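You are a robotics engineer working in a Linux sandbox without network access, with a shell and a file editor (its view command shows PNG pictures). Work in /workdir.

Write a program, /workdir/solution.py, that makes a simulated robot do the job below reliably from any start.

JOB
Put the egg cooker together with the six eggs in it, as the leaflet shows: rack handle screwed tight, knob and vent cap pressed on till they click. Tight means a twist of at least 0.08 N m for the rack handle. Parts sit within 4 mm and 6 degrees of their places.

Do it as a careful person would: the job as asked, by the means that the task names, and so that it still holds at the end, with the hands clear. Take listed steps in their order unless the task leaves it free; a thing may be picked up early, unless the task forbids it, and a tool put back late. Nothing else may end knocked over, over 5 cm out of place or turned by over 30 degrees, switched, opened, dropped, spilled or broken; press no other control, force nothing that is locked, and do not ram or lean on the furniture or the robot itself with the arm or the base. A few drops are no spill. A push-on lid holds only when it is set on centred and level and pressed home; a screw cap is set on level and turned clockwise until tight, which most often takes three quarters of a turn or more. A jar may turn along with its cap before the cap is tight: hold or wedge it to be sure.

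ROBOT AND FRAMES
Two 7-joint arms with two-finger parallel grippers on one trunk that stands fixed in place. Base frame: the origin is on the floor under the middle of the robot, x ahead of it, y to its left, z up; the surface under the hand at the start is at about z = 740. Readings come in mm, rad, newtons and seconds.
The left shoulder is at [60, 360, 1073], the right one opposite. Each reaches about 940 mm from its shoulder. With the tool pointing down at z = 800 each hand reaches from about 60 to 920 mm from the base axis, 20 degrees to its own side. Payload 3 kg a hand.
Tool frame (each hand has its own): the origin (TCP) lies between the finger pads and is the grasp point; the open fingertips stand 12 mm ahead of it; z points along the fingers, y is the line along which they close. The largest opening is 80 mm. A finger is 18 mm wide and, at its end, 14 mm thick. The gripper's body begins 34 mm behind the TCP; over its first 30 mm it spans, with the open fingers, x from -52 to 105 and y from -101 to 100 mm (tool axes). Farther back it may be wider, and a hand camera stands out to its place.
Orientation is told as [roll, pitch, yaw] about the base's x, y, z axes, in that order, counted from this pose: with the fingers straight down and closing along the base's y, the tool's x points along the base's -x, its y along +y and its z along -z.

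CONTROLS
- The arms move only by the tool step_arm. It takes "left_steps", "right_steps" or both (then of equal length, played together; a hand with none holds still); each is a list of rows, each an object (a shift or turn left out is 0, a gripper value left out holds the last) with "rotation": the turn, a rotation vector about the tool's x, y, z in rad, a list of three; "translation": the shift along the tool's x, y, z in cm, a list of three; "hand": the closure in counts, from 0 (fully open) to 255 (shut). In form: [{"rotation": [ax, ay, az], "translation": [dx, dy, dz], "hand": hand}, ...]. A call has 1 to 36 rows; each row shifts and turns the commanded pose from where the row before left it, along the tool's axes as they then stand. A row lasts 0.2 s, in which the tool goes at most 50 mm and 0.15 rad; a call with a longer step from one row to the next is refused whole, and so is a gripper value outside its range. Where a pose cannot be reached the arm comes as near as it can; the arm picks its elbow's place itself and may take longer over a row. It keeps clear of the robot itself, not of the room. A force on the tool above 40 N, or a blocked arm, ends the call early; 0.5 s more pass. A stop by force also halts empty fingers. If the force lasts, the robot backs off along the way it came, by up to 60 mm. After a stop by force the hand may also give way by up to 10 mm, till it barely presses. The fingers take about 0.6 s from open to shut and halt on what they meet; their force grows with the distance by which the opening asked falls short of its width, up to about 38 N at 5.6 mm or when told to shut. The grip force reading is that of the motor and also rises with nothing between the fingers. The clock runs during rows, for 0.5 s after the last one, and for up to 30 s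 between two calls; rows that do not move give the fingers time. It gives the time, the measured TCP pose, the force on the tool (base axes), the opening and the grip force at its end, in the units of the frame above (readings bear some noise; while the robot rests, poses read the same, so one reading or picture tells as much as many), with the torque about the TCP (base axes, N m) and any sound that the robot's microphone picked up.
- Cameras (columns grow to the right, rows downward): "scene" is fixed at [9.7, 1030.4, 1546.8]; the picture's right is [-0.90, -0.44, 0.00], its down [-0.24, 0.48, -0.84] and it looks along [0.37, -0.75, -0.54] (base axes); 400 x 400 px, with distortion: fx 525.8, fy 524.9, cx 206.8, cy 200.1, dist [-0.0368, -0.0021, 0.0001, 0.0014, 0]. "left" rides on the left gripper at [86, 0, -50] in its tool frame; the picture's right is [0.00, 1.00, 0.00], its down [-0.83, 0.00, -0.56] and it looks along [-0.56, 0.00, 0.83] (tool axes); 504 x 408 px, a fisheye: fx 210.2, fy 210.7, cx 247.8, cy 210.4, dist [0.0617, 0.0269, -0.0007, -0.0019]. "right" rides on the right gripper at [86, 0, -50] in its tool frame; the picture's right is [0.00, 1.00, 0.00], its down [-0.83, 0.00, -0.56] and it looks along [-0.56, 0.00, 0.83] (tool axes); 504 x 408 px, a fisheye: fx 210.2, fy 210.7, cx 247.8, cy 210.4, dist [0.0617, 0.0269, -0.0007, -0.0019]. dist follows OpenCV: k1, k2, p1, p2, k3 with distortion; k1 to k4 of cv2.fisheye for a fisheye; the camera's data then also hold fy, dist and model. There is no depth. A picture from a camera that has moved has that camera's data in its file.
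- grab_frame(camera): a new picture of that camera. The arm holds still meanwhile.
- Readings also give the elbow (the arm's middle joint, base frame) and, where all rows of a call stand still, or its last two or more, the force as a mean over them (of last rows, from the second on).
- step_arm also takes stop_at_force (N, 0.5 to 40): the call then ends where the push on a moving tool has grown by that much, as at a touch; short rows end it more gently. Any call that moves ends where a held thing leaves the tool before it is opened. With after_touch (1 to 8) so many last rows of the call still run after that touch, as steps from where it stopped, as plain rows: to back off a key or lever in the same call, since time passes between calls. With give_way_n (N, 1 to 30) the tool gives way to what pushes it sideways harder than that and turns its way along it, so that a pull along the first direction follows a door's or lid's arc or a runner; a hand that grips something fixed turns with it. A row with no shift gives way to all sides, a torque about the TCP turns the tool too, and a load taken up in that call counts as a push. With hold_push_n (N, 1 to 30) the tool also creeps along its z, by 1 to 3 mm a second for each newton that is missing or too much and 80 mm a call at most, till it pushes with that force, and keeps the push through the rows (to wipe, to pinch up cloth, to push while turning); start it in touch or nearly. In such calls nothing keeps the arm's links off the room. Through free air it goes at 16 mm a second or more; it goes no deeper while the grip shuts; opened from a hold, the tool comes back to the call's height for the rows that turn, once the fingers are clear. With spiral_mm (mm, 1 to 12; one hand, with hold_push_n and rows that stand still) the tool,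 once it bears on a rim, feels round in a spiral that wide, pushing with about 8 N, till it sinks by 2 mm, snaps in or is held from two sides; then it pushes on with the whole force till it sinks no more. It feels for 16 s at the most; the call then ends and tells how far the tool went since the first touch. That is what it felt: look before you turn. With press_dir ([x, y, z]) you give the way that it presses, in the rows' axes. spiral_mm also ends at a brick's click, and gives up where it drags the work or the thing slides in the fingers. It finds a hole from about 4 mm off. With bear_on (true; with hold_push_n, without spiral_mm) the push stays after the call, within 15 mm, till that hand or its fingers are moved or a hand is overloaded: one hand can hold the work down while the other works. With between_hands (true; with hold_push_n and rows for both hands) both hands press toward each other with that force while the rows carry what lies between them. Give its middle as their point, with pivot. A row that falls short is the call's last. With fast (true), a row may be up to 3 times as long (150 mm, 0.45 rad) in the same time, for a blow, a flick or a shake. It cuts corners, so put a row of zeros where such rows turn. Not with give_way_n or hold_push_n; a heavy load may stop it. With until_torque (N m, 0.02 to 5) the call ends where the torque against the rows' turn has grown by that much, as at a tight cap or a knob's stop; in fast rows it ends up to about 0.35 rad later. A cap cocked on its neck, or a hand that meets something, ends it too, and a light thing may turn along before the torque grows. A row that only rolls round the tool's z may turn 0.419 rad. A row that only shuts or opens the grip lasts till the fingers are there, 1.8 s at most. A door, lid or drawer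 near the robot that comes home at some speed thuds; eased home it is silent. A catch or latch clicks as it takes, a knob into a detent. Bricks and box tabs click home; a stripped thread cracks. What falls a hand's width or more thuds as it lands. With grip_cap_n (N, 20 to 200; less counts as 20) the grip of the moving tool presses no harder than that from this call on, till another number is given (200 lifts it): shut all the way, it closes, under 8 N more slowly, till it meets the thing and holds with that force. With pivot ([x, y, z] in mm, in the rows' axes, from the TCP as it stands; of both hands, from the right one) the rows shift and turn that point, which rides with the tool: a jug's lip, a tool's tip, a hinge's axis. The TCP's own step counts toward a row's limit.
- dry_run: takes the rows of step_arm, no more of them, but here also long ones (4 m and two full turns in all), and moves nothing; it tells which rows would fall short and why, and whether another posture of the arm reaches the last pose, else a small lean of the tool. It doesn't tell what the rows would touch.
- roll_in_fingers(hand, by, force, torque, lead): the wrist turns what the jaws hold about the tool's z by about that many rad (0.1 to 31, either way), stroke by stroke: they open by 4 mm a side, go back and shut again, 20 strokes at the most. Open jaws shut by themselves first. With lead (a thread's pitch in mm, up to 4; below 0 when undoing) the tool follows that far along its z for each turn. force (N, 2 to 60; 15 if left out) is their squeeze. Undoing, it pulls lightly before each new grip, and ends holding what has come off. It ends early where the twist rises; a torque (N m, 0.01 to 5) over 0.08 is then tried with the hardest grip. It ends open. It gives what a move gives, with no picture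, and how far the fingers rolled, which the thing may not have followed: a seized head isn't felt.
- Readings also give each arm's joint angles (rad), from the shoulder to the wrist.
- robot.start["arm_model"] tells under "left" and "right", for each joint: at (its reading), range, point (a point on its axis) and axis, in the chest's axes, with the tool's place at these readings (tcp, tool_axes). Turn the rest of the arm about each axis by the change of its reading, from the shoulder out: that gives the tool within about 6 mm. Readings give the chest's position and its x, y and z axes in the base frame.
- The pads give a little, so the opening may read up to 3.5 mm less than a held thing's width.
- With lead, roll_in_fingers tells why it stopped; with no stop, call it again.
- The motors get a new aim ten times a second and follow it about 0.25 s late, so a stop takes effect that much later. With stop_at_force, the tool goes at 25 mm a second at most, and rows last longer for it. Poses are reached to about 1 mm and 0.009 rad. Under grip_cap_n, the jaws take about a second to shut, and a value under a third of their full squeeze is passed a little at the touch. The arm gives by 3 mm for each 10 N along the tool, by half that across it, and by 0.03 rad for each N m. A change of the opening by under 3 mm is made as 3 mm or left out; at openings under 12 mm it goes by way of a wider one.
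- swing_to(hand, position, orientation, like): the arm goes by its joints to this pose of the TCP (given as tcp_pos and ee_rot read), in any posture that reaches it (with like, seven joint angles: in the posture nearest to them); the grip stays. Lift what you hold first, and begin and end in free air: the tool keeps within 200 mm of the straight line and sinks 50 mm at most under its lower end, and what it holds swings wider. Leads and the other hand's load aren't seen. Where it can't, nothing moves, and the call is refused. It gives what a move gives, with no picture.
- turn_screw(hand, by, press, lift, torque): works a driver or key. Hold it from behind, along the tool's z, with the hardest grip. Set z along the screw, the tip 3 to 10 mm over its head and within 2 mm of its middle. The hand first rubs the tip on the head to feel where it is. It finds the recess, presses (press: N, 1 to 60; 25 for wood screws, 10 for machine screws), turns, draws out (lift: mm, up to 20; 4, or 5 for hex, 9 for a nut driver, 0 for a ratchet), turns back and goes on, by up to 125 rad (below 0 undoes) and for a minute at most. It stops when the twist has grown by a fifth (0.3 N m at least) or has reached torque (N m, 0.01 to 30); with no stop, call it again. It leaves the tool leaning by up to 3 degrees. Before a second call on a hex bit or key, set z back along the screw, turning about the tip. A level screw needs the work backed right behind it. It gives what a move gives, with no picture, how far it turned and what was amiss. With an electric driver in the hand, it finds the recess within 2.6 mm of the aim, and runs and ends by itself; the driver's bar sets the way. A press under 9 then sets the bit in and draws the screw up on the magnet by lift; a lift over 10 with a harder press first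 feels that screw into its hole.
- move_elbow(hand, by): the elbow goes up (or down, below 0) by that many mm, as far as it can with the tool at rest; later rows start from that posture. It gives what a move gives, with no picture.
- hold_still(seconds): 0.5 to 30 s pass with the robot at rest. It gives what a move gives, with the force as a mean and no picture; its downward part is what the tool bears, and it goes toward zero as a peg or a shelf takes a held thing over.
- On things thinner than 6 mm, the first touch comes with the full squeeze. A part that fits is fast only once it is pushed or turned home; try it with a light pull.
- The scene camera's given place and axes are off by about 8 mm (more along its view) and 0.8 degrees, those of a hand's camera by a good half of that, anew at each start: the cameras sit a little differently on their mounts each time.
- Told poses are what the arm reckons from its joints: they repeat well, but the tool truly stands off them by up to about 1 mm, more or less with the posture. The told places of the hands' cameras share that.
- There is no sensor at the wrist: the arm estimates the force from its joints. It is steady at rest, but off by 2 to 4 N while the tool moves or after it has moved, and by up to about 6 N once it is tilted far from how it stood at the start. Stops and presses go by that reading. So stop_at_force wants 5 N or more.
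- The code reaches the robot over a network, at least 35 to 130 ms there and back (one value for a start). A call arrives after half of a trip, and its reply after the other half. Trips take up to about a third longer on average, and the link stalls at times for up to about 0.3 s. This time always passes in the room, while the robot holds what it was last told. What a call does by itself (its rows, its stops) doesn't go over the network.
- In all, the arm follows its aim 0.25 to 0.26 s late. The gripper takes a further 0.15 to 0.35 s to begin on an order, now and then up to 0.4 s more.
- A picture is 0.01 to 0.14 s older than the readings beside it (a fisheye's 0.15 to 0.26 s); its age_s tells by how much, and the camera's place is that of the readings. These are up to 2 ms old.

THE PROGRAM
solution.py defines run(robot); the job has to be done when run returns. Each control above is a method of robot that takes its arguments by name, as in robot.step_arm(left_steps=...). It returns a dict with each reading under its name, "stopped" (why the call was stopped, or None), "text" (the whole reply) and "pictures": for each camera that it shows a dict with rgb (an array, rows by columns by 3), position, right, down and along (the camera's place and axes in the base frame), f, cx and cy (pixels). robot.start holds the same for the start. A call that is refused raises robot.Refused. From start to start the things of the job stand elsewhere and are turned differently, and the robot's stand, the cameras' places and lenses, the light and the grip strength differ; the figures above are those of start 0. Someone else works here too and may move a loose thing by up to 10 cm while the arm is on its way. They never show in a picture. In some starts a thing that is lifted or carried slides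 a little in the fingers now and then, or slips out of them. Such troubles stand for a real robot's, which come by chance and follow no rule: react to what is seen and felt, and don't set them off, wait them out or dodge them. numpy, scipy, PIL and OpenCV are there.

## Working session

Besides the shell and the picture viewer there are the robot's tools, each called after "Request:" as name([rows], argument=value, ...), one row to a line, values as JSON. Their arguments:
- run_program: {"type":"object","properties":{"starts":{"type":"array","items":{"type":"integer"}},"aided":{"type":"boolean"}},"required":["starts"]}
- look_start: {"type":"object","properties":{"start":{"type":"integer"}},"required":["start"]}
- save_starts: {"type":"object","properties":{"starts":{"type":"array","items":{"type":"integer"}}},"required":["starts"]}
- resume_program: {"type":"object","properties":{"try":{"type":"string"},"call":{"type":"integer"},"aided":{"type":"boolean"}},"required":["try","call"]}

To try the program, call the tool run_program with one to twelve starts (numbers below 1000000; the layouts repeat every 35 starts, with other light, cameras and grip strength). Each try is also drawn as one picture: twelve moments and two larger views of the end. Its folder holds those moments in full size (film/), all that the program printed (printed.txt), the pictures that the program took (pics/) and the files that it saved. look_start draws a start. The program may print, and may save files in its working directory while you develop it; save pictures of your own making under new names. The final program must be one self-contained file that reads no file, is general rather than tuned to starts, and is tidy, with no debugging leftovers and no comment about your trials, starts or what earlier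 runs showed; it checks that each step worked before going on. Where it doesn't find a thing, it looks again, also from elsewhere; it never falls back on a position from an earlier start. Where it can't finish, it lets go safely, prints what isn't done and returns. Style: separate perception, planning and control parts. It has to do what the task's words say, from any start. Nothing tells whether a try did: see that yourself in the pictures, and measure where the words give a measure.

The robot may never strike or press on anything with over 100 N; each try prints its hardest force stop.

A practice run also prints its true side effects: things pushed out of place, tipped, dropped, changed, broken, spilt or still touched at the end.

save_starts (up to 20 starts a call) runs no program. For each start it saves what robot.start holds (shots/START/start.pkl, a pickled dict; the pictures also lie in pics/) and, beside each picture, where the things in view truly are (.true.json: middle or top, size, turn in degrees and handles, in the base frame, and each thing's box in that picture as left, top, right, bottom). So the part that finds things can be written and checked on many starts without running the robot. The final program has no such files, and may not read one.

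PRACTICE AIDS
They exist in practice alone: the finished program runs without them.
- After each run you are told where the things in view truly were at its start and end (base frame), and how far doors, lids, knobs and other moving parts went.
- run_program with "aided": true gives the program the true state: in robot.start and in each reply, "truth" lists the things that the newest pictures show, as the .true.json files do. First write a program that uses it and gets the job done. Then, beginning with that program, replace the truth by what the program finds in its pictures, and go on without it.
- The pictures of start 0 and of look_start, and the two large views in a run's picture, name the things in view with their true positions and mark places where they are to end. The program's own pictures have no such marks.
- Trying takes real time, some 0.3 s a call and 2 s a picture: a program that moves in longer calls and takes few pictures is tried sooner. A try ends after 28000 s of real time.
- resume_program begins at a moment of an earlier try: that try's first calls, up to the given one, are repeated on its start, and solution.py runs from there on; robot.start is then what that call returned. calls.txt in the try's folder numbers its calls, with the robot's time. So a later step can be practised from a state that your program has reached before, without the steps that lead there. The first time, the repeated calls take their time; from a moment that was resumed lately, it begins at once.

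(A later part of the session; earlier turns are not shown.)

```bash
cd /workdir; cat src/h_job.py
```

```text
# =============================================================================
# The job
# =============================================================================

# Where the left hand's camera surveys the table from: x, y, height, yaw and pitch in degrees.
SURVEY = [(360, 340, 340, 0, 15), (660, 340, 385, -70, 15), (630, 120, 385, -10, 8),
          (520, 230, 385, -150, 10), (360, 70, 340, 40, 15)]
TIGHT = 0.15  # N m, for the rack handle


def camera_at(place, yaw, pitch):
    """The hand's pose that puts its camera at the place."""
    R = hand_turn(yaw, pitch)
    return Pose(np.asarray(place, float) - R @ CAMERA, R)


class Load:
    """A part between the fingers."""

    def __init__(self, part, pick, hand):
        self.part, self.grip, self.origin = part, pick.grip, part.pose
        self.in_hand = hand.inverse() @ part.pose
        self.in_hand.p[1] -= self.in_hand.to_world(UP * self.grip.heights[0])[1]


class Job:
    def __init__(self, robot):
        self.arms = [Arm(robot, "left"), Arm(robot, "right")]
        self.scene = Scene()
        self.seats = leaflet_steps()
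        self.strategy = Strategy(self.scene, self.seats)
        self.load = None
        self.doubts = []

    def misgive(self, place, message, lost=None):
        """A picture that belies what is known is a trouble, unless a look after the same doubt has borne that out."""
        if not any(said == message and np.linalg.norm(place - where) < 6 for said, where in self.doubts):
            self.doubts.append((message, place))
            if lost:
                self.forget(lost)
            raise Trouble(message)

    def forget(self, part):
        """Takes it that the part has to be found anew."""
        self.scene.parts.remove(part)
        for seat in self.seats:
            if seat.part is part:
                seat.part, seat.done = None, False

    # -- getting about

    def travel(self, pose, opening=None):
        """Takes the working hand, with what it holds, over everything to the pose."""
        arm, load = self.arm, self.load
        skins = [hand_skin(arm.opening), hand_skin(opening or arm.opening), WRIST_SKIN]
        if load:
            skins.append(load.in_hand.to_world(load.part.shape.skin))
        terrain = Terrain(self.scene.others(load and load.part))
        up, over = route(arm.kinematics, arm.pose, pose, np.concatenate(skins), terrain)
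        arm.hop(up, over, pose, 36 if load else 48, opening)

    def use(self, arm):
        """Makes the arm the working one; the other gets out of the way."""
        for other in sorted(self.arms, key=lambda other: other is arm):
            self.arm = other
            if other.twisted or other is not arm and other.miss(other.rest) > 20:
                self.travel(other.rest)
                if other.twisted:
                    other.untwist()

    # -- finding things

    def overview(self, shift=0):
        """Pictures of the whole table, from both hands."""
        views = []
        for arm in self.arms:
            self.use(arm)
            sign = arm.kinematics.sign
            for x, y, height, yaw, pitch in SURVEY:
                place = (x - shift, sign * (y + shift), TABLE + height)
                self.travel(camera_at(place, math.radians(sign * yaw), math.radians(pitch)), 80)
                views.append(arm.look())
        return views

    def look_closer(self, place, height=270, arm=None):
        """Two pictures of a place from above, from different sides."""
        def effort(arm):
            return abs(np.linalg.norm((place - arm.kinematics.shoulder)[:2]) - 450) - 100 * (arm is self.arm)

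        self.use(arm or min(self.arms, key=effort))
        kinematics, views = self.arm.kinematics, []
        terrain = Terrain(self.scene.parts)
        for side in (-0.8, 0.8):
            yaw = kinematics.bearing(place) + side
            for back in range(80, 320, 30):
                pose = camera_at(place * (1, 1, 0) + UP * (TABLE + height) - about_z(yaw)[:, 0] * back, yaw, 0.1)
                pose = pose.raised(max(0, 25 + terrain.lack(pose.to_world(hand_skin(80)))))
                if kinematics.reach(pose) is not None:
                    self.travel(pose, 80)
                    views.append(self.arm.look())
                    break
        return views

    def find_missing(self, views, fallen):
        """Adds missing parts that the pictures show, with a closer look where they leave a doubt."""
        hints = self.scene.complete(views, SURE, fallen)
        for hint in hints:
            views += self.look_closer(hint)
        if hints:
            self.scene.complete(views, LIKELY, fallen)

    def survey(self):
        """Finds all parts, and learns the cameras' mounts and where the table is free."""
        scene, views = self.scene, []
        for shift in (0, 40):
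            views += self.overview(shift)
            scene.calibrate(views)
            if scene.parts:
                scene.add_leaflet(views)
                self.find_missing(views, fallen=shift > 0)
            if not scene.missing():
                break
        if not scene.of(BASE):
            raise Trouble("the cooker's base is nowhere to be seen")
        fit(views, scene.parts, [on_table(part.shape, 2) for part in scene.parts], spans=(2, 2), calibrate=True)
        cells = np.dstack(np.mgrid[:Terrain.SIZE[0]:2, :Terrain.SIZE[1]:2]) * Terrain.CELL + Terrain.CORNER
        scene.table, scene.clutter = (np.kron(mask, np.ones((2, 2), bool))
                                      for mask in map_table(views, scene.parts, cells))
        self.seats[0].part, self.seats[0].done = scene.of(BASE)[0], True

    def look_again(self, place):
        """Brings the scene up to date round a place, and farther off if something is missing then."""
        self.arm.move(self.arm.pose.raised(max(0, TABLE + 160 - self.arm.pose.p[2])))
        for look in (lambda: self.look_closer(place), self.overview):
            views = look()
            self.scene.review(views)
            self.find_missing(views, fallen=True)
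            if not self.scene.missing():
                break

    def look_over_cooker(self, height, arm=None):
        top = self.scene.stack()[-1]
        views = self.look_closer(top.middle, top.middle[2] - TABLE + height, arm)
        self.scene.follow_cooker(views)
        return views

    def sits_right(self, views, seat):
        """Measures a part in its seat; tells whether it sits right, or None if it is hidden."""
        self.scene.move(seat.part, seat.shape.alike_near(seat.goal, seat.part.pose))
        seen = self.scene.locate(views, seat.part, doubt(2, 0.05), 6)
        return seen and seat.holds(seat.part)

    def inspect(self, seats, arm=None):
        """Looks at the parts in these seats; any that two looks don't find sitting right has to be set in anew."""
        for height in (210, 170):
            views = self.look_over_cooker(height, arm)
            seats = [seat for seat in seats if self.sits_right(views, seat) is False]
            if not seats:
                return
        for seat in seats:
            self.forget(seat.part)
        raise Trouble(f"the {seats[0].shape.name} doesn't sit right")

    def inspect_loose(self, arm=None):
        """Inspects all that only lies in its seat, and that nothing covers yet."""
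        top = self.scene.stack()[-1]
        self.inspect([seat for seat in self.seats if seat.part and not seat.fastens and not seat.shape.decks
                      and seat.part.on in (top, self.seats[0].part)], arm)

    # -- taking

    def reach_for(self, part, pick):
        """Brings the open fingers round the part, with a last look just before they get there."""
        arm = self.arm
        top = part.pose.to_world(part.shape.skin)[:, 2].max()
        tips = pick.hand.to_world(hand_skin(pick.grip.wide))[:, 2].min()
        self.travel(pick.hand.raised(top + 10 - tips), pick.grip.wide)
        if not self.scene.locate([arm.look()], part, sliding(part.shape, 3, 0.3)):
            self.misgive(part.middle, f"the {part.shape.name} isn't where it was", lost=part)
        hand = part.shape.alike_near(part.pose, pick.part_pose) @ pick.grasp
        if np.linalg.norm(hand.p - pick.hand.p) > max(pick.clearance, 4):
            raise Trouble(f"the {part.shape.name} has shifted")
        arm.settle(hand.raised(top + 6 - tips))
        if not arm.feel_to(hand, 5, 8):
            arm.move(arm.pose.raised(30))
            raise Trouble(f"the hand met something on its way to the {part.shape.name}")

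    def take(self, part, pick):
        arm, grip = self.arm, pick.grip
        self.reach_for(part, pick)
        arm.set_opening(0, grip_cap_n=grip.force)
        if abs(arm.opening - grip.width + 1) > 3.5:
            self.open_and_rise(max(grip.wide, arm.opening + 8))
            raise Trouble(f"the fingers missed the {part.shape.name}")
        self.load = Load(part, pick, arm.pose)
        arm.move(arm.pose.raised(15), 5)
        self.check_hold()

    def check_hold(self):
        if self.arm.opening < self.load.grip.width - 8:
            part, self.load = self.load.part, None
            self.forget(part)
            raise Trouble(f"the {part.shape.name} slipped out of the fingers")

    # -- setting down

    def measure_load(self, view):
        """Sees how the held part lies in the fingers now; tells whether the picture shows it there."""
        load, axes = self.load, view.hand.R
        load.part.pose = view.hand @ load.in_hand
        # An egg's outline hardly tells how it is tilted toward the camera.
        slide = doubt((1.5, 0.5, 1.5), (0.03, 0.005, 0.02) if load.part.shape is EGG else (0.01, 0.06, 0.02), axes)
        seen = (self.scene.locate([view], load.part, slide, 0)
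                or self.scene.locate([view], load.part, 3 * slide, 12, axes.T[::2]))
        load.in_hand = view.hand.inverse() @ load.part.pose
        return seen is not False

    def aim(self, place, seat=None):
        """Holds the part just over the place, looks, and tells the hand's pose that sets it down there."""
        arm, load, part = self.arm, self.load, self.load.part
        entry = seat.entry if seat else 0
        # An egg has to pass the head of the rack handle.
        aside = seat.goal.R @ unit(seat.local.p * (1, 1, 0)) * 6 if seat and part.shape is EGG else 0
        for _ in range(2):
            self.travel(place.hand.raised(entry + 25).shifted(aside))
            self.check_hold()
            view = arm.look()
            if not self.measure_load(view) and seat:
                self.misgive(load.origin.p, f"the {part.shape.name} doesn't lie in the fingers as it should")
            if seat and self.scene.locate([view], seat.on.part, sliding(seat.on.shape, 1.5, 0.5), 5) is False:
                self.misgive(seat.goal.p, f"the {seat.on.shape.name} isn't where it was")
            goal = seat.goal if seat else place.part_pose
            planned = part.shape.alike_near(goal, place.part_pose) @ place.grasp
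            hand = part.shape.alike_near(goal, part.pose) @ load.in_hand.inverse()
            if np.linalg.norm(hand.p - planned.p) < max(4, place.clearance - 2) and hand.angle_to(planned) < 0.1:
                break
            planner = Planner(part, self.scene.others(part), self.scene.clutter)
            _, place = planner.best(arm.kinematics, planner.places(load.in_hand.inverse(), load.grip, goal), hand)
            log('  replanned', place and place.clearance)  #DEV
            if place is None:
                raise Trouble(f"the {part.shape.name} can't be set down as it lies in the fingers")
            hand = place.hand
        arm.move(hand.raised(entry + 6), 10)
        arm.settle(hand.raised(entry + 6))
        return hand

    def open_and_rise(self, opening):
        self.arm.set_opening(min(opening, 80))
        self.arm.move(self.arm.pose.raised(20), 5)
        self.arm.move(self.arm.pose.raised(25))

    def let_go(self):
        """Opens the fingers and rises; tells whether the part is seen where it was set down."""
        load, self.load = self.load, None
        load.part.pose = self.arm.pose @ load.in_hand
        self.open_and_rise(load.grip.loose)
        return self.scene.locate([self.arm.look()], load.part, doubt(1.5, 0.04), 0)

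    def set_aside(self, place):
        """Sets the held part down on the table."""
        part = self.load.part
        height = self.arm.touch_down(self.aim(place))
        log('  touch', round(height, 1))  #DEV
        self.check_hold()
        seen = self.let_go()
        part.pose = part.shape.settled(part.pose, place.part_pose)
        if not seen:
            raise Trouble(f"the {part.shape.name} didn't stay where it was set down")

    def insert(self, seat, place):
        """Brings the held part into its seat; tells whether it clicked."""
        arm = self.arm
        for attempt in range(3):
            hand = self.aim(place, seat)
            height, clicked = arm.touch_down(hand), False
            log('  touch', round(height, 1))  #DEV
            if seat.press or seat.shape is HANDLE or attempt and height > seat.entry / 2:
                clicked = arm.press(seat.press or 8, spiral=3 + attempt)
                log('  pressed', clicked, (arm.pose.p - hand.p).round(1))  #DEV
            self.check_hold()
            if clicked or arm.height_over(hand) < seat.entry / 2:
                return clicked or seat.press > 0 and arm.press(30)
        raise Trouble(f"the {seat.shape.name} doesn't go into its seat")

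    def fill(self, seat, place):
        part = self.load.part
        clicked = self.insert(seat, place)
        seen = self.let_go()
        log('SEATED', seat.shape.name, seen, seat.goal.to_local(part.middle).round(1) - part.shape.middle, round(np.degrees((seat.goal.inverse() @ part.pose).tilt), 1), 'q3', self.arm.joints[2])  #DEV
        seat.part, part.on = part, seat.on.part
        if not clicked and not (seen and seat.holds(part)):
            self.inspect([seat], self.arm)
        seat.done = clicked or not seat.fastens

    # -- making fast

    def over_axis(self, part, height):
        """The hand's pose with the fingers straight down on the part's axis, and the wrist in mid range."""
        kinematics = self.arm.kinematics
        return Pose(part.pose.to_world(UP * height),
                    hand_turn(kinematics.bearing(part.pose.p) - kinematics.sign * math.pi / 4))

    def push_home(self, seat):
        """Presses a part that hasn't clicked yet from above, with shut fingers."""
        arm, part = self.arm, seat.part
        hand = self.over_axis(part, part.shape.height + 12)
        self.travel(hand.raised(10), 1)
        arm.touch_down(hand)
        clicked = arm.press(30)
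        sunk = arm.height_over(self.over_axis(Part(seat.shape, seat.goal), part.shape.height + 12)) < 1.5
        arm.move(arm.pose.raised(30))
        if not clicked and not sunk:
            raise Trouble(f"the {part.shape.name} doesn't click home")

    def screw(self, seat):
        """Turns the handle till it is tight; one that binds at once is eased and turned on anew."""
        arm, part = self.arm, seat.part
        self.scene.move(part, seat.goal.raised(3))
        self.reach_for(part, Stop(self.over_axis(part, 37), part.pose, GRIPS[HANDLE], 6))
        rolled, tight = arm.roll(50, TIGHT)
        log('  roll', rolled, tight, arm.pose.p, arm.reply.get('heard'))  #DEV
        if tight and rolled < 8:
            arm.roll(-rolled - 2, 2 * TIGHT)
            rolled, tight = arm.roll(50, TIGHT)
        self.open_and_rise(GRIPS[HANDLE].wide)
        if not tight:
            self.forget(part)
            raise Trouble("the rack handle doesn't get tight")
        views = [arm.look()]
        self.scene.follow_cooker(views)
        if not self.sits_right(views, seat):
            self.misgive(seat.goal.p, "the rack handle doesn't look screwed home")

    # -- the order of work

    def step(self):
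        """Does the next thing that is to be done."""
        seat = next(seat for seat in self.seats if not seat.done)
        if seat.part:
            (self.screw if seat.shape is HANDLE else self.push_home)(seat)
            seat.done = True
            return
        move = self.strategy.next_move({arm: 1.0 * (arm is self.arm) for arm in self.arms})
        if move is None:
            raise Trouble(f"there is no way to bring the {seat.shape.name} to its seat")
        log('plan', move.part.shape.name, 'seat' if move.seat else 'SHIFT', move.arm.side, round(move.merit, 1), [(s.clearance, s.hand.p.round(), round(np.degrees(np.arccos(-s.hand.axis[2]))), round(np.degrees(move.arm.kinematics.split(s.hand)[1]))) for s in (move.pick, move.place)])  #DEV
        if move.seat and seat.shape.decks:
            self.inspect_loose(move.arm)
        self.use(move.arm)
        self.take(move.part, move.pick)
        if move.seat:
            self.fill(move.seat, move.place)
        else:
            self.set_aside(move.place)

    def put_back(self):
        """Frees the hand after a trouble: what it still holds goes back to where it came from."""
        if self.load:
            self.check_hold()
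            load = self.load
            self.set_aside(Stop(load.origin @ load.in_hand.inverse(), load.origin, load.grip, 0))

    def work(self):
        """Goes through the steps; after a trouble it frees the hand, looks again and goes on."""
        self.survey()
        troubles, unsure = 0, None
        while True:
            try:
                if unsure is not None:
                    self.put_back()
                    self.look_again(unsure)
                    unsure = None
                while not all(seat.done for seat in self.seats):
                    self.step()
                self.inspect_loose()
                return
            except Trouble as trouble:
                log('TROUBLE', trouble)  #DEV
                troubles, unsure = troubles + 1, self.arm.pose.p
                if troubles > 12:
                    raise

    def withdraw(self):
        """Sets down what is still held and takes both hands out of the way."""
        for action in (self.put_back, lambda: self.use(None)):
            try:
                action()
            except Trouble as trouble:
                print(f"While withdrawing: {trouble}.")


def run(robot):
    job = Job(robot)
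    try:
        job.work()
    except Trouble as trouble:
        undone = dict.fromkeys(seat.shape.name for seat in job.seats[1:] if not seat.done)
        print(f"Stopped: {trouble}. Not done: {', '.join(undone)}.")
    job.withdraw()
```

```bash
cd /workdir; cat src/d_see.py src/d_see2.py src/d_see3.py
```

```text
# =============================================================================
# Perception
# =============================================================================

class Mount:
    """How a hand's camera truly sits, as a correction in the hand's axes."""

    def __init__(self):
        self.error = np.zeros(6)
        self.table_tint = np.zeros(3, np.float32)  # the table top's colour, as this camera renders it


class View:
    """One picture of a hand's fisheye camera, with the hand's pose and opening."""

    def __init__(self, picture, hand, opening, mount):
        self.hand, self.opening, self.mount = hand, opening, mount
        self.image = cv2.GaussianBlur(picture["rgb"].astype(np.float32), (0, 0), 0.7)
        u, _, vt = np.linalg.svd(np.array([picture["right"], picture["down"], picture["along"]], float).T)
        self.told = Pose(picture["position"], u @ vt)
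        self.focal = np.array([picture["f"], picture.get("fy", picture["f"])])
        self.centre = np.array([picture["cx"], picture["cy"]])
        self.lens = np.array(picture["dist"], float)
        self.error = np.zeros(6)  # what this posture adds to the mount's error
        self.clear = self._clear_pixels()

    @property
    def camera(self):
        shift, tilt = self.mount.error.reshape(2, 3) @ self.hand.R.T + self.error.reshape(2, 3)
        return Pose(self.told.p + shift, turn(tilt) @ self.told.R)

    def faces(self, part):
        """Whether some of the part may be in the field of view, and near enough to be measured."""
        offset = self.told.to_local(part.middle)
        return np.linalg.norm(offset) < 480 + part.shape.reach and offset[2] > -0.3 * part.shape.reach

    def project(self, points):
        q = self.camera.to_local(points)
        r = np.hypot(q[..., 0], q[..., 1]) + 1e-9
        angle = np.minimum(np.arctan2(r, q[..., 2]), 1.5)
        a2, k = angle * angle, self.lens
        bent = angle * (1 + a2 * (k[0] + a2 * (k[1] + a2 * (k[2] + a2 * k[3]))))
        return q[..., :2] * (bent / r)[..., None] * self.focal + self.centre

    def _clear_pixels(self):
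        """Pixels inside the lens's circle that the hand itself doesn't cover."""
        rows, columns = np.indices(self.image.shape[:2])
        clear = (np.hypot(columns - self.centre[0], rows - self.centre[1]) < 1.18 * self.focal[0]).astype(np.uint8)
        for solid in finger_solids(self.opening):
            pixels = self.project(self.hand.to_world(solid.surface(8.0)))
            cv2.fillConvexPoly(clear, cv2.convexHull(np.round(pixels).astype(np.int32)), 0)
        palm = self.project(self.hand.to_world([(PALM.half[0], y, PALM.z1) for y in range(-100, 101, 10)]))
        clear[rows > np.interp(columns, *palm.T) - 8] = 0
        return cv2.erode(clear, np.ones((7, 7), np.uint8), borderValue=0).astype(np.float32)

    def sample(self, pixels, image=None):
        image = self.image if image is None else image
        flat = np.asarray(pixels, np.float32).reshape(-1, 2)
        padded = np.zeros((-(-max(len(flat), 1) // 1024) * 1024, 2), np.float32)
        padded[:len(flat)] = flat
        values = cv2.remap(image, padded.reshape(-1, 1024, 2), None, cv2.INTER_LINEAR)
        return values.reshape(len(padded), -1)[:len(flat)].reshape(np.shape(pixels)[:-1] + image.shape[2:])

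    def tints(self, points):
        """Logarithms of red over green, blue over green and brightness, against the table top's."""
        logs = np.log(self.sample(self.project(points)) + 12)
        return logs @ np.array([[1, 0, 1 / 3], [-1, -1, 1 / 3], [0, 1, 1 / 3]], np.float32) - self.mount.table_tint

    def sees(self, points, parts=()):
        """Which points are in the picture and hidden neither by the hand nor by the parts."""
        seen = self.sample(self.project(points), self.clear) > 0.99
        eye = self.camera.p
        for part in parts:
            rays = unit(eye - points)
            along = np.einsum("ij,ij->i", part.middle - points, rays)
            miss = np.linalg.norm(points + np.maximum(along, 0)[:, None] * rays - part.middle, axis=1)
            index = np.flatnonzero(seen & (miss < part.shape.reach))
            gone = np.maximum(2.0, along[index] - part.shape.reach)
            end = np.minimum(along[index] + part.shape.reach, np.linalg.norm(eye - points[index], axis=1))
            while len(index):
                gap = part.shape.distance(part.pose.to_local(points[index] + gone[:, None] * rays[index]))
                seen[index[gap < -0.6]] = False
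                gone = gone + np.maximum(gap, 2.0)
                going = (gap >= -0.6) & (gone < end)
                index, gone, end = index[going], gone[going], end[going]
        return seen


class EdgeMatch:
    """A part's edges in one view, each paired with the picture's nearest fitting edge."""

    def __init__(self, view, part, others, span):
        self.view, self.part = view, part
        pose = part.pose
        local, tangents, normals, cues = part.shape.edges(pose.to_local(view.camera.p))
        self.index = np.flatnonzero(view.sees(pose.to_world(local), [part, *others])) if len(local) else []
        self.local, self.count = local[self.index], len(self.index)
        if not self.count:
            return
        points = pose.to_world(self.local)
        pixels = view.project(points)
        slopes = np.stack([view.project(points + 0.1 * e) - pixels for e in np.eye(3)], -1) / 0.1
        along = np.einsum("nij,nj->ni", slopes, tangents[self.index] @ pose.R.T)
        outward = np.einsum("nij,nj->ni", slopes, normals[self.index] @ pose.R.T)
        self.across = unit(along)[:, ::-1] * (1, -1)
        self.across *= np.where(np.sum(self.across * outward, 1) < 0, -1, 1)[:, None]
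        self.slope = np.einsum("ni,nij->nj", self.across, slopes)
        self.pixels, self.slopes, self.cues = pixels, slopes, cues[self.index]
        offset, self.strength = self._search(pixels, unit(along), self.cues, span)
        self.found = pixels + offset[:, None] * self.across
        # Points closer together than the picture can resolve count for less.
        self.share = np.clip(np.linalg.norm(along, axis=1) * 3.5 / 4, 0.15, 1)

    def _search(self, pixels, along, cues, span):
        offsets = np.arange(-math.ceil(2 * span) - 3, math.ceil(2 * span) + 4) / 2
        line = pixels[:, None] + offsets[:, None] * self.across[:, None]
        colours = sum(self.view.sample(line + k * along[:, None]) for k in (-1.0, 0.0, 1.0)) / 3
        inner, outer = colours[:, :-4], colours[:, 4:]
        step = np.linalg.norm(inner - outer, axis=2)
        ratio = np.log((inner + 12) / (outer + 12))
        cued = np.where(cues.any(1)[:, None], np.einsum("nsc,nc->ns", ratio, cues), np.linalg.norm(ratio, axis=2))
        peak = (step[:, 1:-1] >= step[:, :-2]) & (step[:, 1:-1] >= step[:, 2:])
        strength = np.where(peak, np.clip(cued[:, 1:-1], 0, None), 0)
        best = np.argmax(np.sqrt(strength) * np.exp(-0.5 * (offsets[3:-3] / span) ** 2), axis=1)
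        rows = np.arange(len(best))
        before, at, after = (step[rows, best + k] for k in range(3))
        fine = np.clip(0.25 * (before - after) / np.minimum(before - 2 * at + after, -1e-6), -0.25, 0.25)
        strength = strength[rows, best]
        strength[self.view.sample(line[rows, best + 3], self.view.clear) < 0.99] = 0
        return offsets[3:-3][best] + fine, strength

    def votes(self, shifts):
        """How much edge the picture shows along the part's edges, for each of several shifts of the part."""
        pixels = self.pixels + np.einsum("nij,sj->sni", self.slopes, shifts)
        inner, outer = (self.view.sample(pixels + k * self.across) for k in (-1, 1))
        ratio = np.log((inner + 12) / (outer + 12))
        cued = np.where(self.cues.any(1), np.sum(ratio * self.cues, 2), np.linalg.norm(ratio, axis=2)).clip(0)
        return cued / (cued + 0.1) * (self.view.sample(pixels, self.view.clear) > 0.99) @ self.share

    def misses(self):
        """How far each found edge lies from the part's edge, in pixels."""
        return np.sum((self.found - self.view.project(self.part.pose.to_world(self.local))) * self.across, 1)

    def weights(self, tolerance):
        trust = np.clip((self.strength - 0.03) / 0.12, 0, 1)
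        return self.share * trust / (1 + (self.misses() / tolerance) ** 2) ** 2

    def motion_slopes(self, pivot):
        """Change of the edges' pixel places with a shift of the part and a turn about pivot."""
        return np.hstack([self.slope, np.cross(self.part.pose.to_world(self.local) - pivot, self.slope)])


def fit(views, parts, doubts, others=(), spans=(5, 3, 2), calibrate=False):
    """Shifts and turns the parts till their edges lie on the pictures' edges.

    A doubt is a 6 x 6 matrix whose columns are the shifts and turns that a part may plausibly be off by.
    With calibrate, the cameras' mounts are corrected as well.
    """
    mounts = list({id(view.mount): view.mount for view in views}.values()) if calibrate else []
    size = 6 * (len(parts) + len(mounts) + calibrate * len(views))
    taken = np.zeros(size)
    for span in spans:
        matches = [(i, j, EdgeMatch(view, part, [o for o in (*parts, *others) if o is not part], span))
                   for i, view in enumerate(views) for j, part in enumerate(parts) if view.faces(part)]
        for tolerance in (span, span / 2):
            normal, pull = np.eye(size), -taken
            for i, j, match in matches:
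                if match.count < 4:
                    continue
                blocks, slopes = [j], [match.motion_slopes(parts[j].middle) @ doubts[j]]
                if calibrate:
                    view = views[i]
                    moved = -match.motion_slopes(view.camera.p)
                    blocks += [len(parts) + mounts.index(view.mount), len(parts) + len(mounts) + i]
                    slopes += [moved @ doubt(*MOUNT_DOUBT, axes=view.hand.R), moved @ doubt(*POSTURE_DOUBT)]
                index = (6 * np.array(blocks)[:, None] + np.arange(6)).ravel()
                slopes, weights = np.hstack(slopes), match.weights(tolerance) / 0.7 ** 2
                normal[np.ix_(index, index)] += slopes.T @ (slopes * weights[:, None])
                pull[index] += slopes.T @ (weights * match.misses())
            step = np.linalg.solve(normal, pull)
            taken += step
            steps = iter(step.reshape(-1, 6))
            for part, matrix in zip(parts, doubts):
                change = matrix @ next(steps)
                part.pose = part.pose.turned(turn(change[3:]), part.middle).shifted(change[:3])
            for mount in mounts:
                mount.error += doubt(*MOUNT_DOUBT) @ next(steps)
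            for view, change in zip(views, steps):
                view.error += doubt(*POSTURE_DOUBT) @ change
    return normal


def doubt(shift, angle, axes=np.eye(3)):
    """How far a pose may be off along and about the given axes."""
    matrix = np.zeros((6, 6))
    matrix[:3, :3], matrix[3:, 3:] = axes * shift, axes * angle
    return matrix


MOUNT_DOUBT, POSTURE_DOUBT = (5.0, 0.007), (0.5, 0.0015)


def learn_table_tint(views):
    """Takes the commonest yellowish colour of the work area as the table top's."""
    grid = np.mgrid[400:800:8, -450:350:8, TABLE:TABLE + 1].reshape(3, -1).T
    tints = np.concatenate([view.tints(grid[view.sees(grid)]) for view in views])
    mode = np.median(tints[tints[:, 1] < np.median(tints[:, 1])], axis=0)
    for _ in range(10):
        mode = np.average(tints, 0, np.exp(-0.5 * np.sum(((tints - mode) / (0.04, 0.07, 0.3)) ** 2, 1)))
    views[0].mount.table_tint += mode


def likeness(tints, shape, shaded=False):
    """How well colours suit a shape, from 0 to 1; in the hand's shade they are darker and duller."""
    spread = np.array([0.08, 0.1, 0.35]) + 0.3 * np.abs(shape.tint)
    return np.exp(-0.5 * np.sum(((tints - shape.tint) / (spread * (1.5, 2.5, 4) if shaded else spread)) ** 2, -1))


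def colour_of(views, part, others):
    """The part's usual tint in the pictures, taken well inside its outline."""
    skin = part.pose.to_world(part.shape.skin[::1 + len(part.shape.skin) // 300])
    inside = skin + 3 * unit(part.middle - skin)
    tints = np.concatenate([view.tints(inside[view.sees(skin, [part, *others])]) for view in views])
    return np.median(tints, axis=0) if len(tints) else part.shape.tint


def edge_support(views, part, others):
    """How much of the part's edges the pictures show, all round it, from 0 to 1; None if it is hidden."""
    matched, expected = np.zeros(6), np.zeros(6)
    for match in (EdgeMatch(view, part, others, 2.5) for view in views if view.faces(part)):
        if match.count:
            sector = (np.arctan2(match.slope[:, 1], match.slope[:, 0]) * 3 / math.pi % 6).astype(int) % 6
            tolerance = np.maximum(1.5, 1.2 * np.linalg.norm(match.slope, axis=1))
            matched += np.bincount(sector, match.weights(tolerance), 6)
            expected += np.bincount(sector, match.share, 6)
    if expected.sum() < 4:
        return None
    return np.average(np.sqrt(matched / (expected + 1e-6)), weights=np.minimum(expected, 2)) ** 2


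def exposure(views, part, others):
    """The largest share of the part's edges that one of the pictures can show."""
    edges = [part.pose.to_world(part.shape.edges(part.pose.to_local(view.camera.p))[0]) for view in views]
    return max((view.sees(points, [part, *others]).mean() for view, points in zip(views, edges) if len(points)),
               default=0)


def support(views, part, others, shaded=False):
    """How well edges and colours bear out that the part is at its pose, from 0 to 1; None if it is hidden."""
    edges = edge_support(views, part, others)
    if edges is None:
        return None
    colour = likeness(colour_of(views, part, others), part.shape, shaded) ** 0.5
    return edges * colour * (roundness(views, part, others) if part.shape is EGG and not shaded else 1)


def roundness(views, egg, others):
    """Whether the egg's place is shaded like a ball lit from above, from 0 to 1."""
    points = egg.pose.to_world(EGG.skin)
    normals = unit((EGG.skin - EGG.middle) * (1, 1, 0.57)) @ egg.pose.R.T
    scores = []
    for view in views:
        seen = view.sees(points, others) & (np.sum(normals * unit(view.camera.p - points), 1) > 0.35)
        if seen.sum() > 30:
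            terms = np.column_stack([normals[seen], np.ones(seen.sum())])
            brightness = view.tints(points[seen])[:, 2]
            light = np.linalg.lstsq(terms, brightness, rcond=None)[0]
            scores.append(np.clip(light[2] / (0.15 + 3 * np.std(brightness - terms @ light)), 0, 1))
    return np.median(scores) if scores else 0.5


def snap(views, part, others, reach, axes=np.eye(3)[:2]):
    """Shifts the part, by up to reach along two axes, to where its edges fit the pictures best."""
    steps = np.mgrid[-12:13, -12:13].reshape(2, -1).T / 12
    steps = steps[np.linalg.norm(steps, axis=1) <= 1]
    matches = [EdgeMatch(view, part, others, 1) for view in views if view.faces(part)]
    votes = sum(match.votes(reach * steps @ axes) for match in matches if match.count)
    votes = votes * (1 - 0.1 * np.sum(steps ** 2, 1)) - 1e-6 * np.sum(steps ** 2, 1)
    part.pose = part.pose.shifted(reach * steps[np.argmax(votes)] @ axes)


class TopView:
    """Pictures laid over each other as if seen from straight above, for finding parts on the table."""

    def __init__(self, views, low, high, cell, blur=1.0):
        self.views, self.cell, self.blur = views, cell, blur
        self.xy = np.dstack(np.mgrid[low[0]:high[0]:cell, low[1]:high[1]:cell])
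        self._levels, self._edge_maps = {}, {}

    def level(self, z):
        """Each view's weight and tints for the cells of a level plane."""
        if z not in self._levels:
            points = np.dstack([self.xy, np.full(self.xy.shape[:2], TABLE + z)])
            weights, tints = [], []
            for view in self.views:
                clear = cv2.erode(view.sample(view.project(points), view.clear), np.ones((5, 5)))
                weights.append((clear > 0.99) * unit(view.camera.p - points)[..., 2].astype(np.float32) ** 8)
                tints.append(view.tints(points))
            self._levels[z] = np.array(weights) / (np.sum(weights, 0) + 0.01), np.array(tints)
        return self._levels[z]

    def edge_maps(self, z, cue):
        """Two maps of the edges at a height: their direction, or its double if the cue has no sign."""
        if (z, *cue) not in self._edge_maps:
            total = 0
            to_logs = np.array([[2, -1, -1], [-1, -1, 2], [3, 3, 3]], np.float32) / 3
            for weight, tints in zip(*self.level(z)):
                logs = cv2.GaussianBlur(tints @ to_logs, (0, 0), self.blur)
                dx, dy = np.gradient(logs @ cue.astype(np.float32) if cue.any() else logs, axis=(0, 1))
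                if cue.any():
                    maps = -np.array([dx, dy]) / (np.hypot(dx, dy) + 0.04 / self.blur)
                else:
                    xx, xy, yy = (np.sum(a * b, -1) for a, b in ((dx, dx), (dx, dy), (dy, dy)))
                    maps = np.array([xx - yy, 2 * xy]) / (xx + yy + (0.04 / self.blur) ** 2)
                total = total + weight * maps
            self._edge_maps[(z, *cue)] = total
        return self._edge_maps[(z, *cue)]

    def _gather(self, image, offsets, factors):
        """For each cell, the sum of the image's values at the offsets from it, times the factors."""
        cells = np.round(offsets[:, :2] / self.cell).astype(int)
        size = np.abs(cells).max()
        kernel = np.zeros((2 * size + 1,) * 2, np.float32)
        np.add.at(kernel, tuple((cells + size).T), factors)
        return cv2.filter2D(image, -1, kernel, borderType=cv2.BORDER_CONSTANT)

    def places(self, shape, tilt, count, others=(), floor=0):
        """The likeliest poses for a shape that rests at that tilt and height, clear of the others."""
        rest = shape.resting(tilt).raised(floor)
        points, _, normals, cues = shape.edges(rest.to_local(UP * 3000))
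        points, normals = rest.to_world(points), normals @ rest.R.T
        skin = rest.to_world(shape.skin)

        def in_sight(places):
            above = places[:, None] + UP * np.arange(3.0, 2 * shape.reach, 3)[:, None]
            return shape.distance(rest.to_local(above)).min(1) > -0.6

        kept = in_sight(points)
        points, normals, cues = points[kept], unit(normals[kept] * (1, 1, 0)), cues[kept]
        if shape is EGG:  # its top is brighter than its flank, which shows even where its outline doesn't
            points = np.concatenate([points, points * (0.7, 0.7, 1) + 17 * UP])
            normals, cues = np.tile(normals, (2, 1)), np.concatenate([cues, cues + BRIGHT])
        skin = skin[skin[:, 2] < points[:, 2].max() + 20]
        skin = skin[::1 + len(skin) // 400]
        skin = skin[in_sight(skin)]
        step = 10
        groups = np.column_stack([np.round(points[:, 2] / step) * step, cues])
        weights, tints = self.level(round(np.median(skin[:, 2]) / step) * step)
        colour = np.sum(weights * likeness(tints, shape), 0).astype(np.float32)
        sweep = shape.symmetry or (2 * math.pi if math.sin(tilt) > 0.1 else 0)
        yaws = np.linspace(0, sweep, 1 + round(sweep * shape.reach / (2.5 * self.cell * self.blur)), endpoint=False)
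        scores = []
        for yaw in yaws:
            R = about_z(yaw)
            angles = np.arctan2(normals[:, 1], normals[:, 0]) + yaw
            edges = 0
            for group in np.unique(groups, axis=0):
                mine = (groups == group).all(1)
                angle = angles[mine] * (1 if group[1:].any() else 2)
                for image, factors in zip(self.edge_maps(group[0], group[1:]), (np.cos(angle), np.sin(angle))):
                    edges = edges + self._gather(image, points[mine] @ R.T, factors / len(points))
            scores.append(np.maximum(edges, 0) * self._gather(colour, skin @ R.T, 1 / len(skin)))
        score, yaw = np.max(scores, 0), yaws[np.argmax(scores, 0)]
        middles = np.dstack([self.xy, np.full(score.shape, TABLE + rest.to_world(shape.middle)[2])])
        peaks = (score == ndimage.maximum_filter(score, round(24 / self.cell))) & (score > 0.01)
        for other in others:
            peaks[peaks] = other.distance(middles[peaks]) > 1
        order = np.argsort(-score[peaks])[:count]
        return [Pose.flat(*xy, TABLE, angle) @ rest for xy, angle in zip(self.xy[peaks][order], yaw[peaks][order])]


def sliding(shape, slack, rise=0):
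    """The doubt of a part that may be shifted and turned on what it rests on."""
    return doubt([slack, slack, rise], [0, 0, slack / shape.reach])


def on_table(shape, slack):
    """The doubt of a part on the table; an egg may stand a little higher, in its tray."""
    return sliding(shape, slack, 2.5 if shape is EGG else 0)


def search(top, shape, others, count=1, floor=0, fallen=False):
    """Finds of a shape at a height over the table, clear of the others, as (support, part)."""
    finds = []
    for tilt in shape.all_tilts if fallen else shape.tilts:
        for pose in top.places(shape, tilt, count + 3, others, floor):
            part = Part(shape, pose)
            views = sorted((view for view in top.views if view.sees(part.middle[None])[0]),
                           key=lambda view: -unit(view.camera.p - part.middle)[2])[:5]
            snap(views, part, others, 4 * top.cell)
            fit(views, [part], [on_table(shape, 2 * top.cell)], others, (3, 2, 2))
            score = support(views, part, others) or 0
            if fallen and score > 0.1:  # it may lean on something
                leaning = Part(shape, part.pose)
                fit(views, [leaning], [doubt(4, 8 / shape.reach)], others, (4, 3, 2))
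                finds.append((0.8 * (support(views, leaning, others) or 0), leaning))
            finds.append((score * (1 if tilt in shape.tilts else 0.9), part))
    return finds


def best_finds(finds, others):
    """The best supported of the finds that overlap neither each other nor the other parts, the best first."""
    best = []
    for score, part in sorted(finds, key=lambda find: -find[0]):
        if all(other.distance(part.middle[None])[0] > 1 for other in [*others, *(p for _, p in best)]):
            best.append((score, part))
    return best


def map_table(views, parts, cells):
    """Which cells of the table's plane belong to the table, and which of them hold some other, low thing."""
    points = np.column_stack([cells.reshape(-1, 2), np.full(cells.size // 2, TABLE + 8)])
    bare, cluttered = np.zeros(len(points)), np.zeros(len(points))
    for view in views:
        weight = unit(view.camera.p - points)[:, 2] ** 8
        near = np.flatnonzero(weight > 0.02)
        near = near[view.sees(points[near], parts)]
        tints = view.tints(points[near])
        wooden = np.sum((tints[:, :2] / (0.11, 0.17)) ** 2, 1) < 1
        lit = tints[:, 2] > -1.1
        bare[near] += weight[near] * (wooden & lit)
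        cluttered[near] += weight[near] * (~wooden & lit)
    bare, cluttered = (a.reshape(cells.shape[:2]) for a in (bare > cluttered, cluttered > 2 * bare))
    labels, _ = ndimage.label(ndimage.binary_opening(bare, np.ones((3, 3))))
    largest = np.argwhere(labels == 1 + np.argmax(np.bincount(labels.ravel())[1:]))
    table = cv2.fillConvexPoly(np.zeros(bare.shape, np.uint8), cv2.convexHull(largest[:, ::-1].astype(np.int32)), 1) > 0
    return table, ndimage.binary_opening(cluttered & ndimage.binary_erosion(table, iterations=5), np.ones((4, 4)))
```

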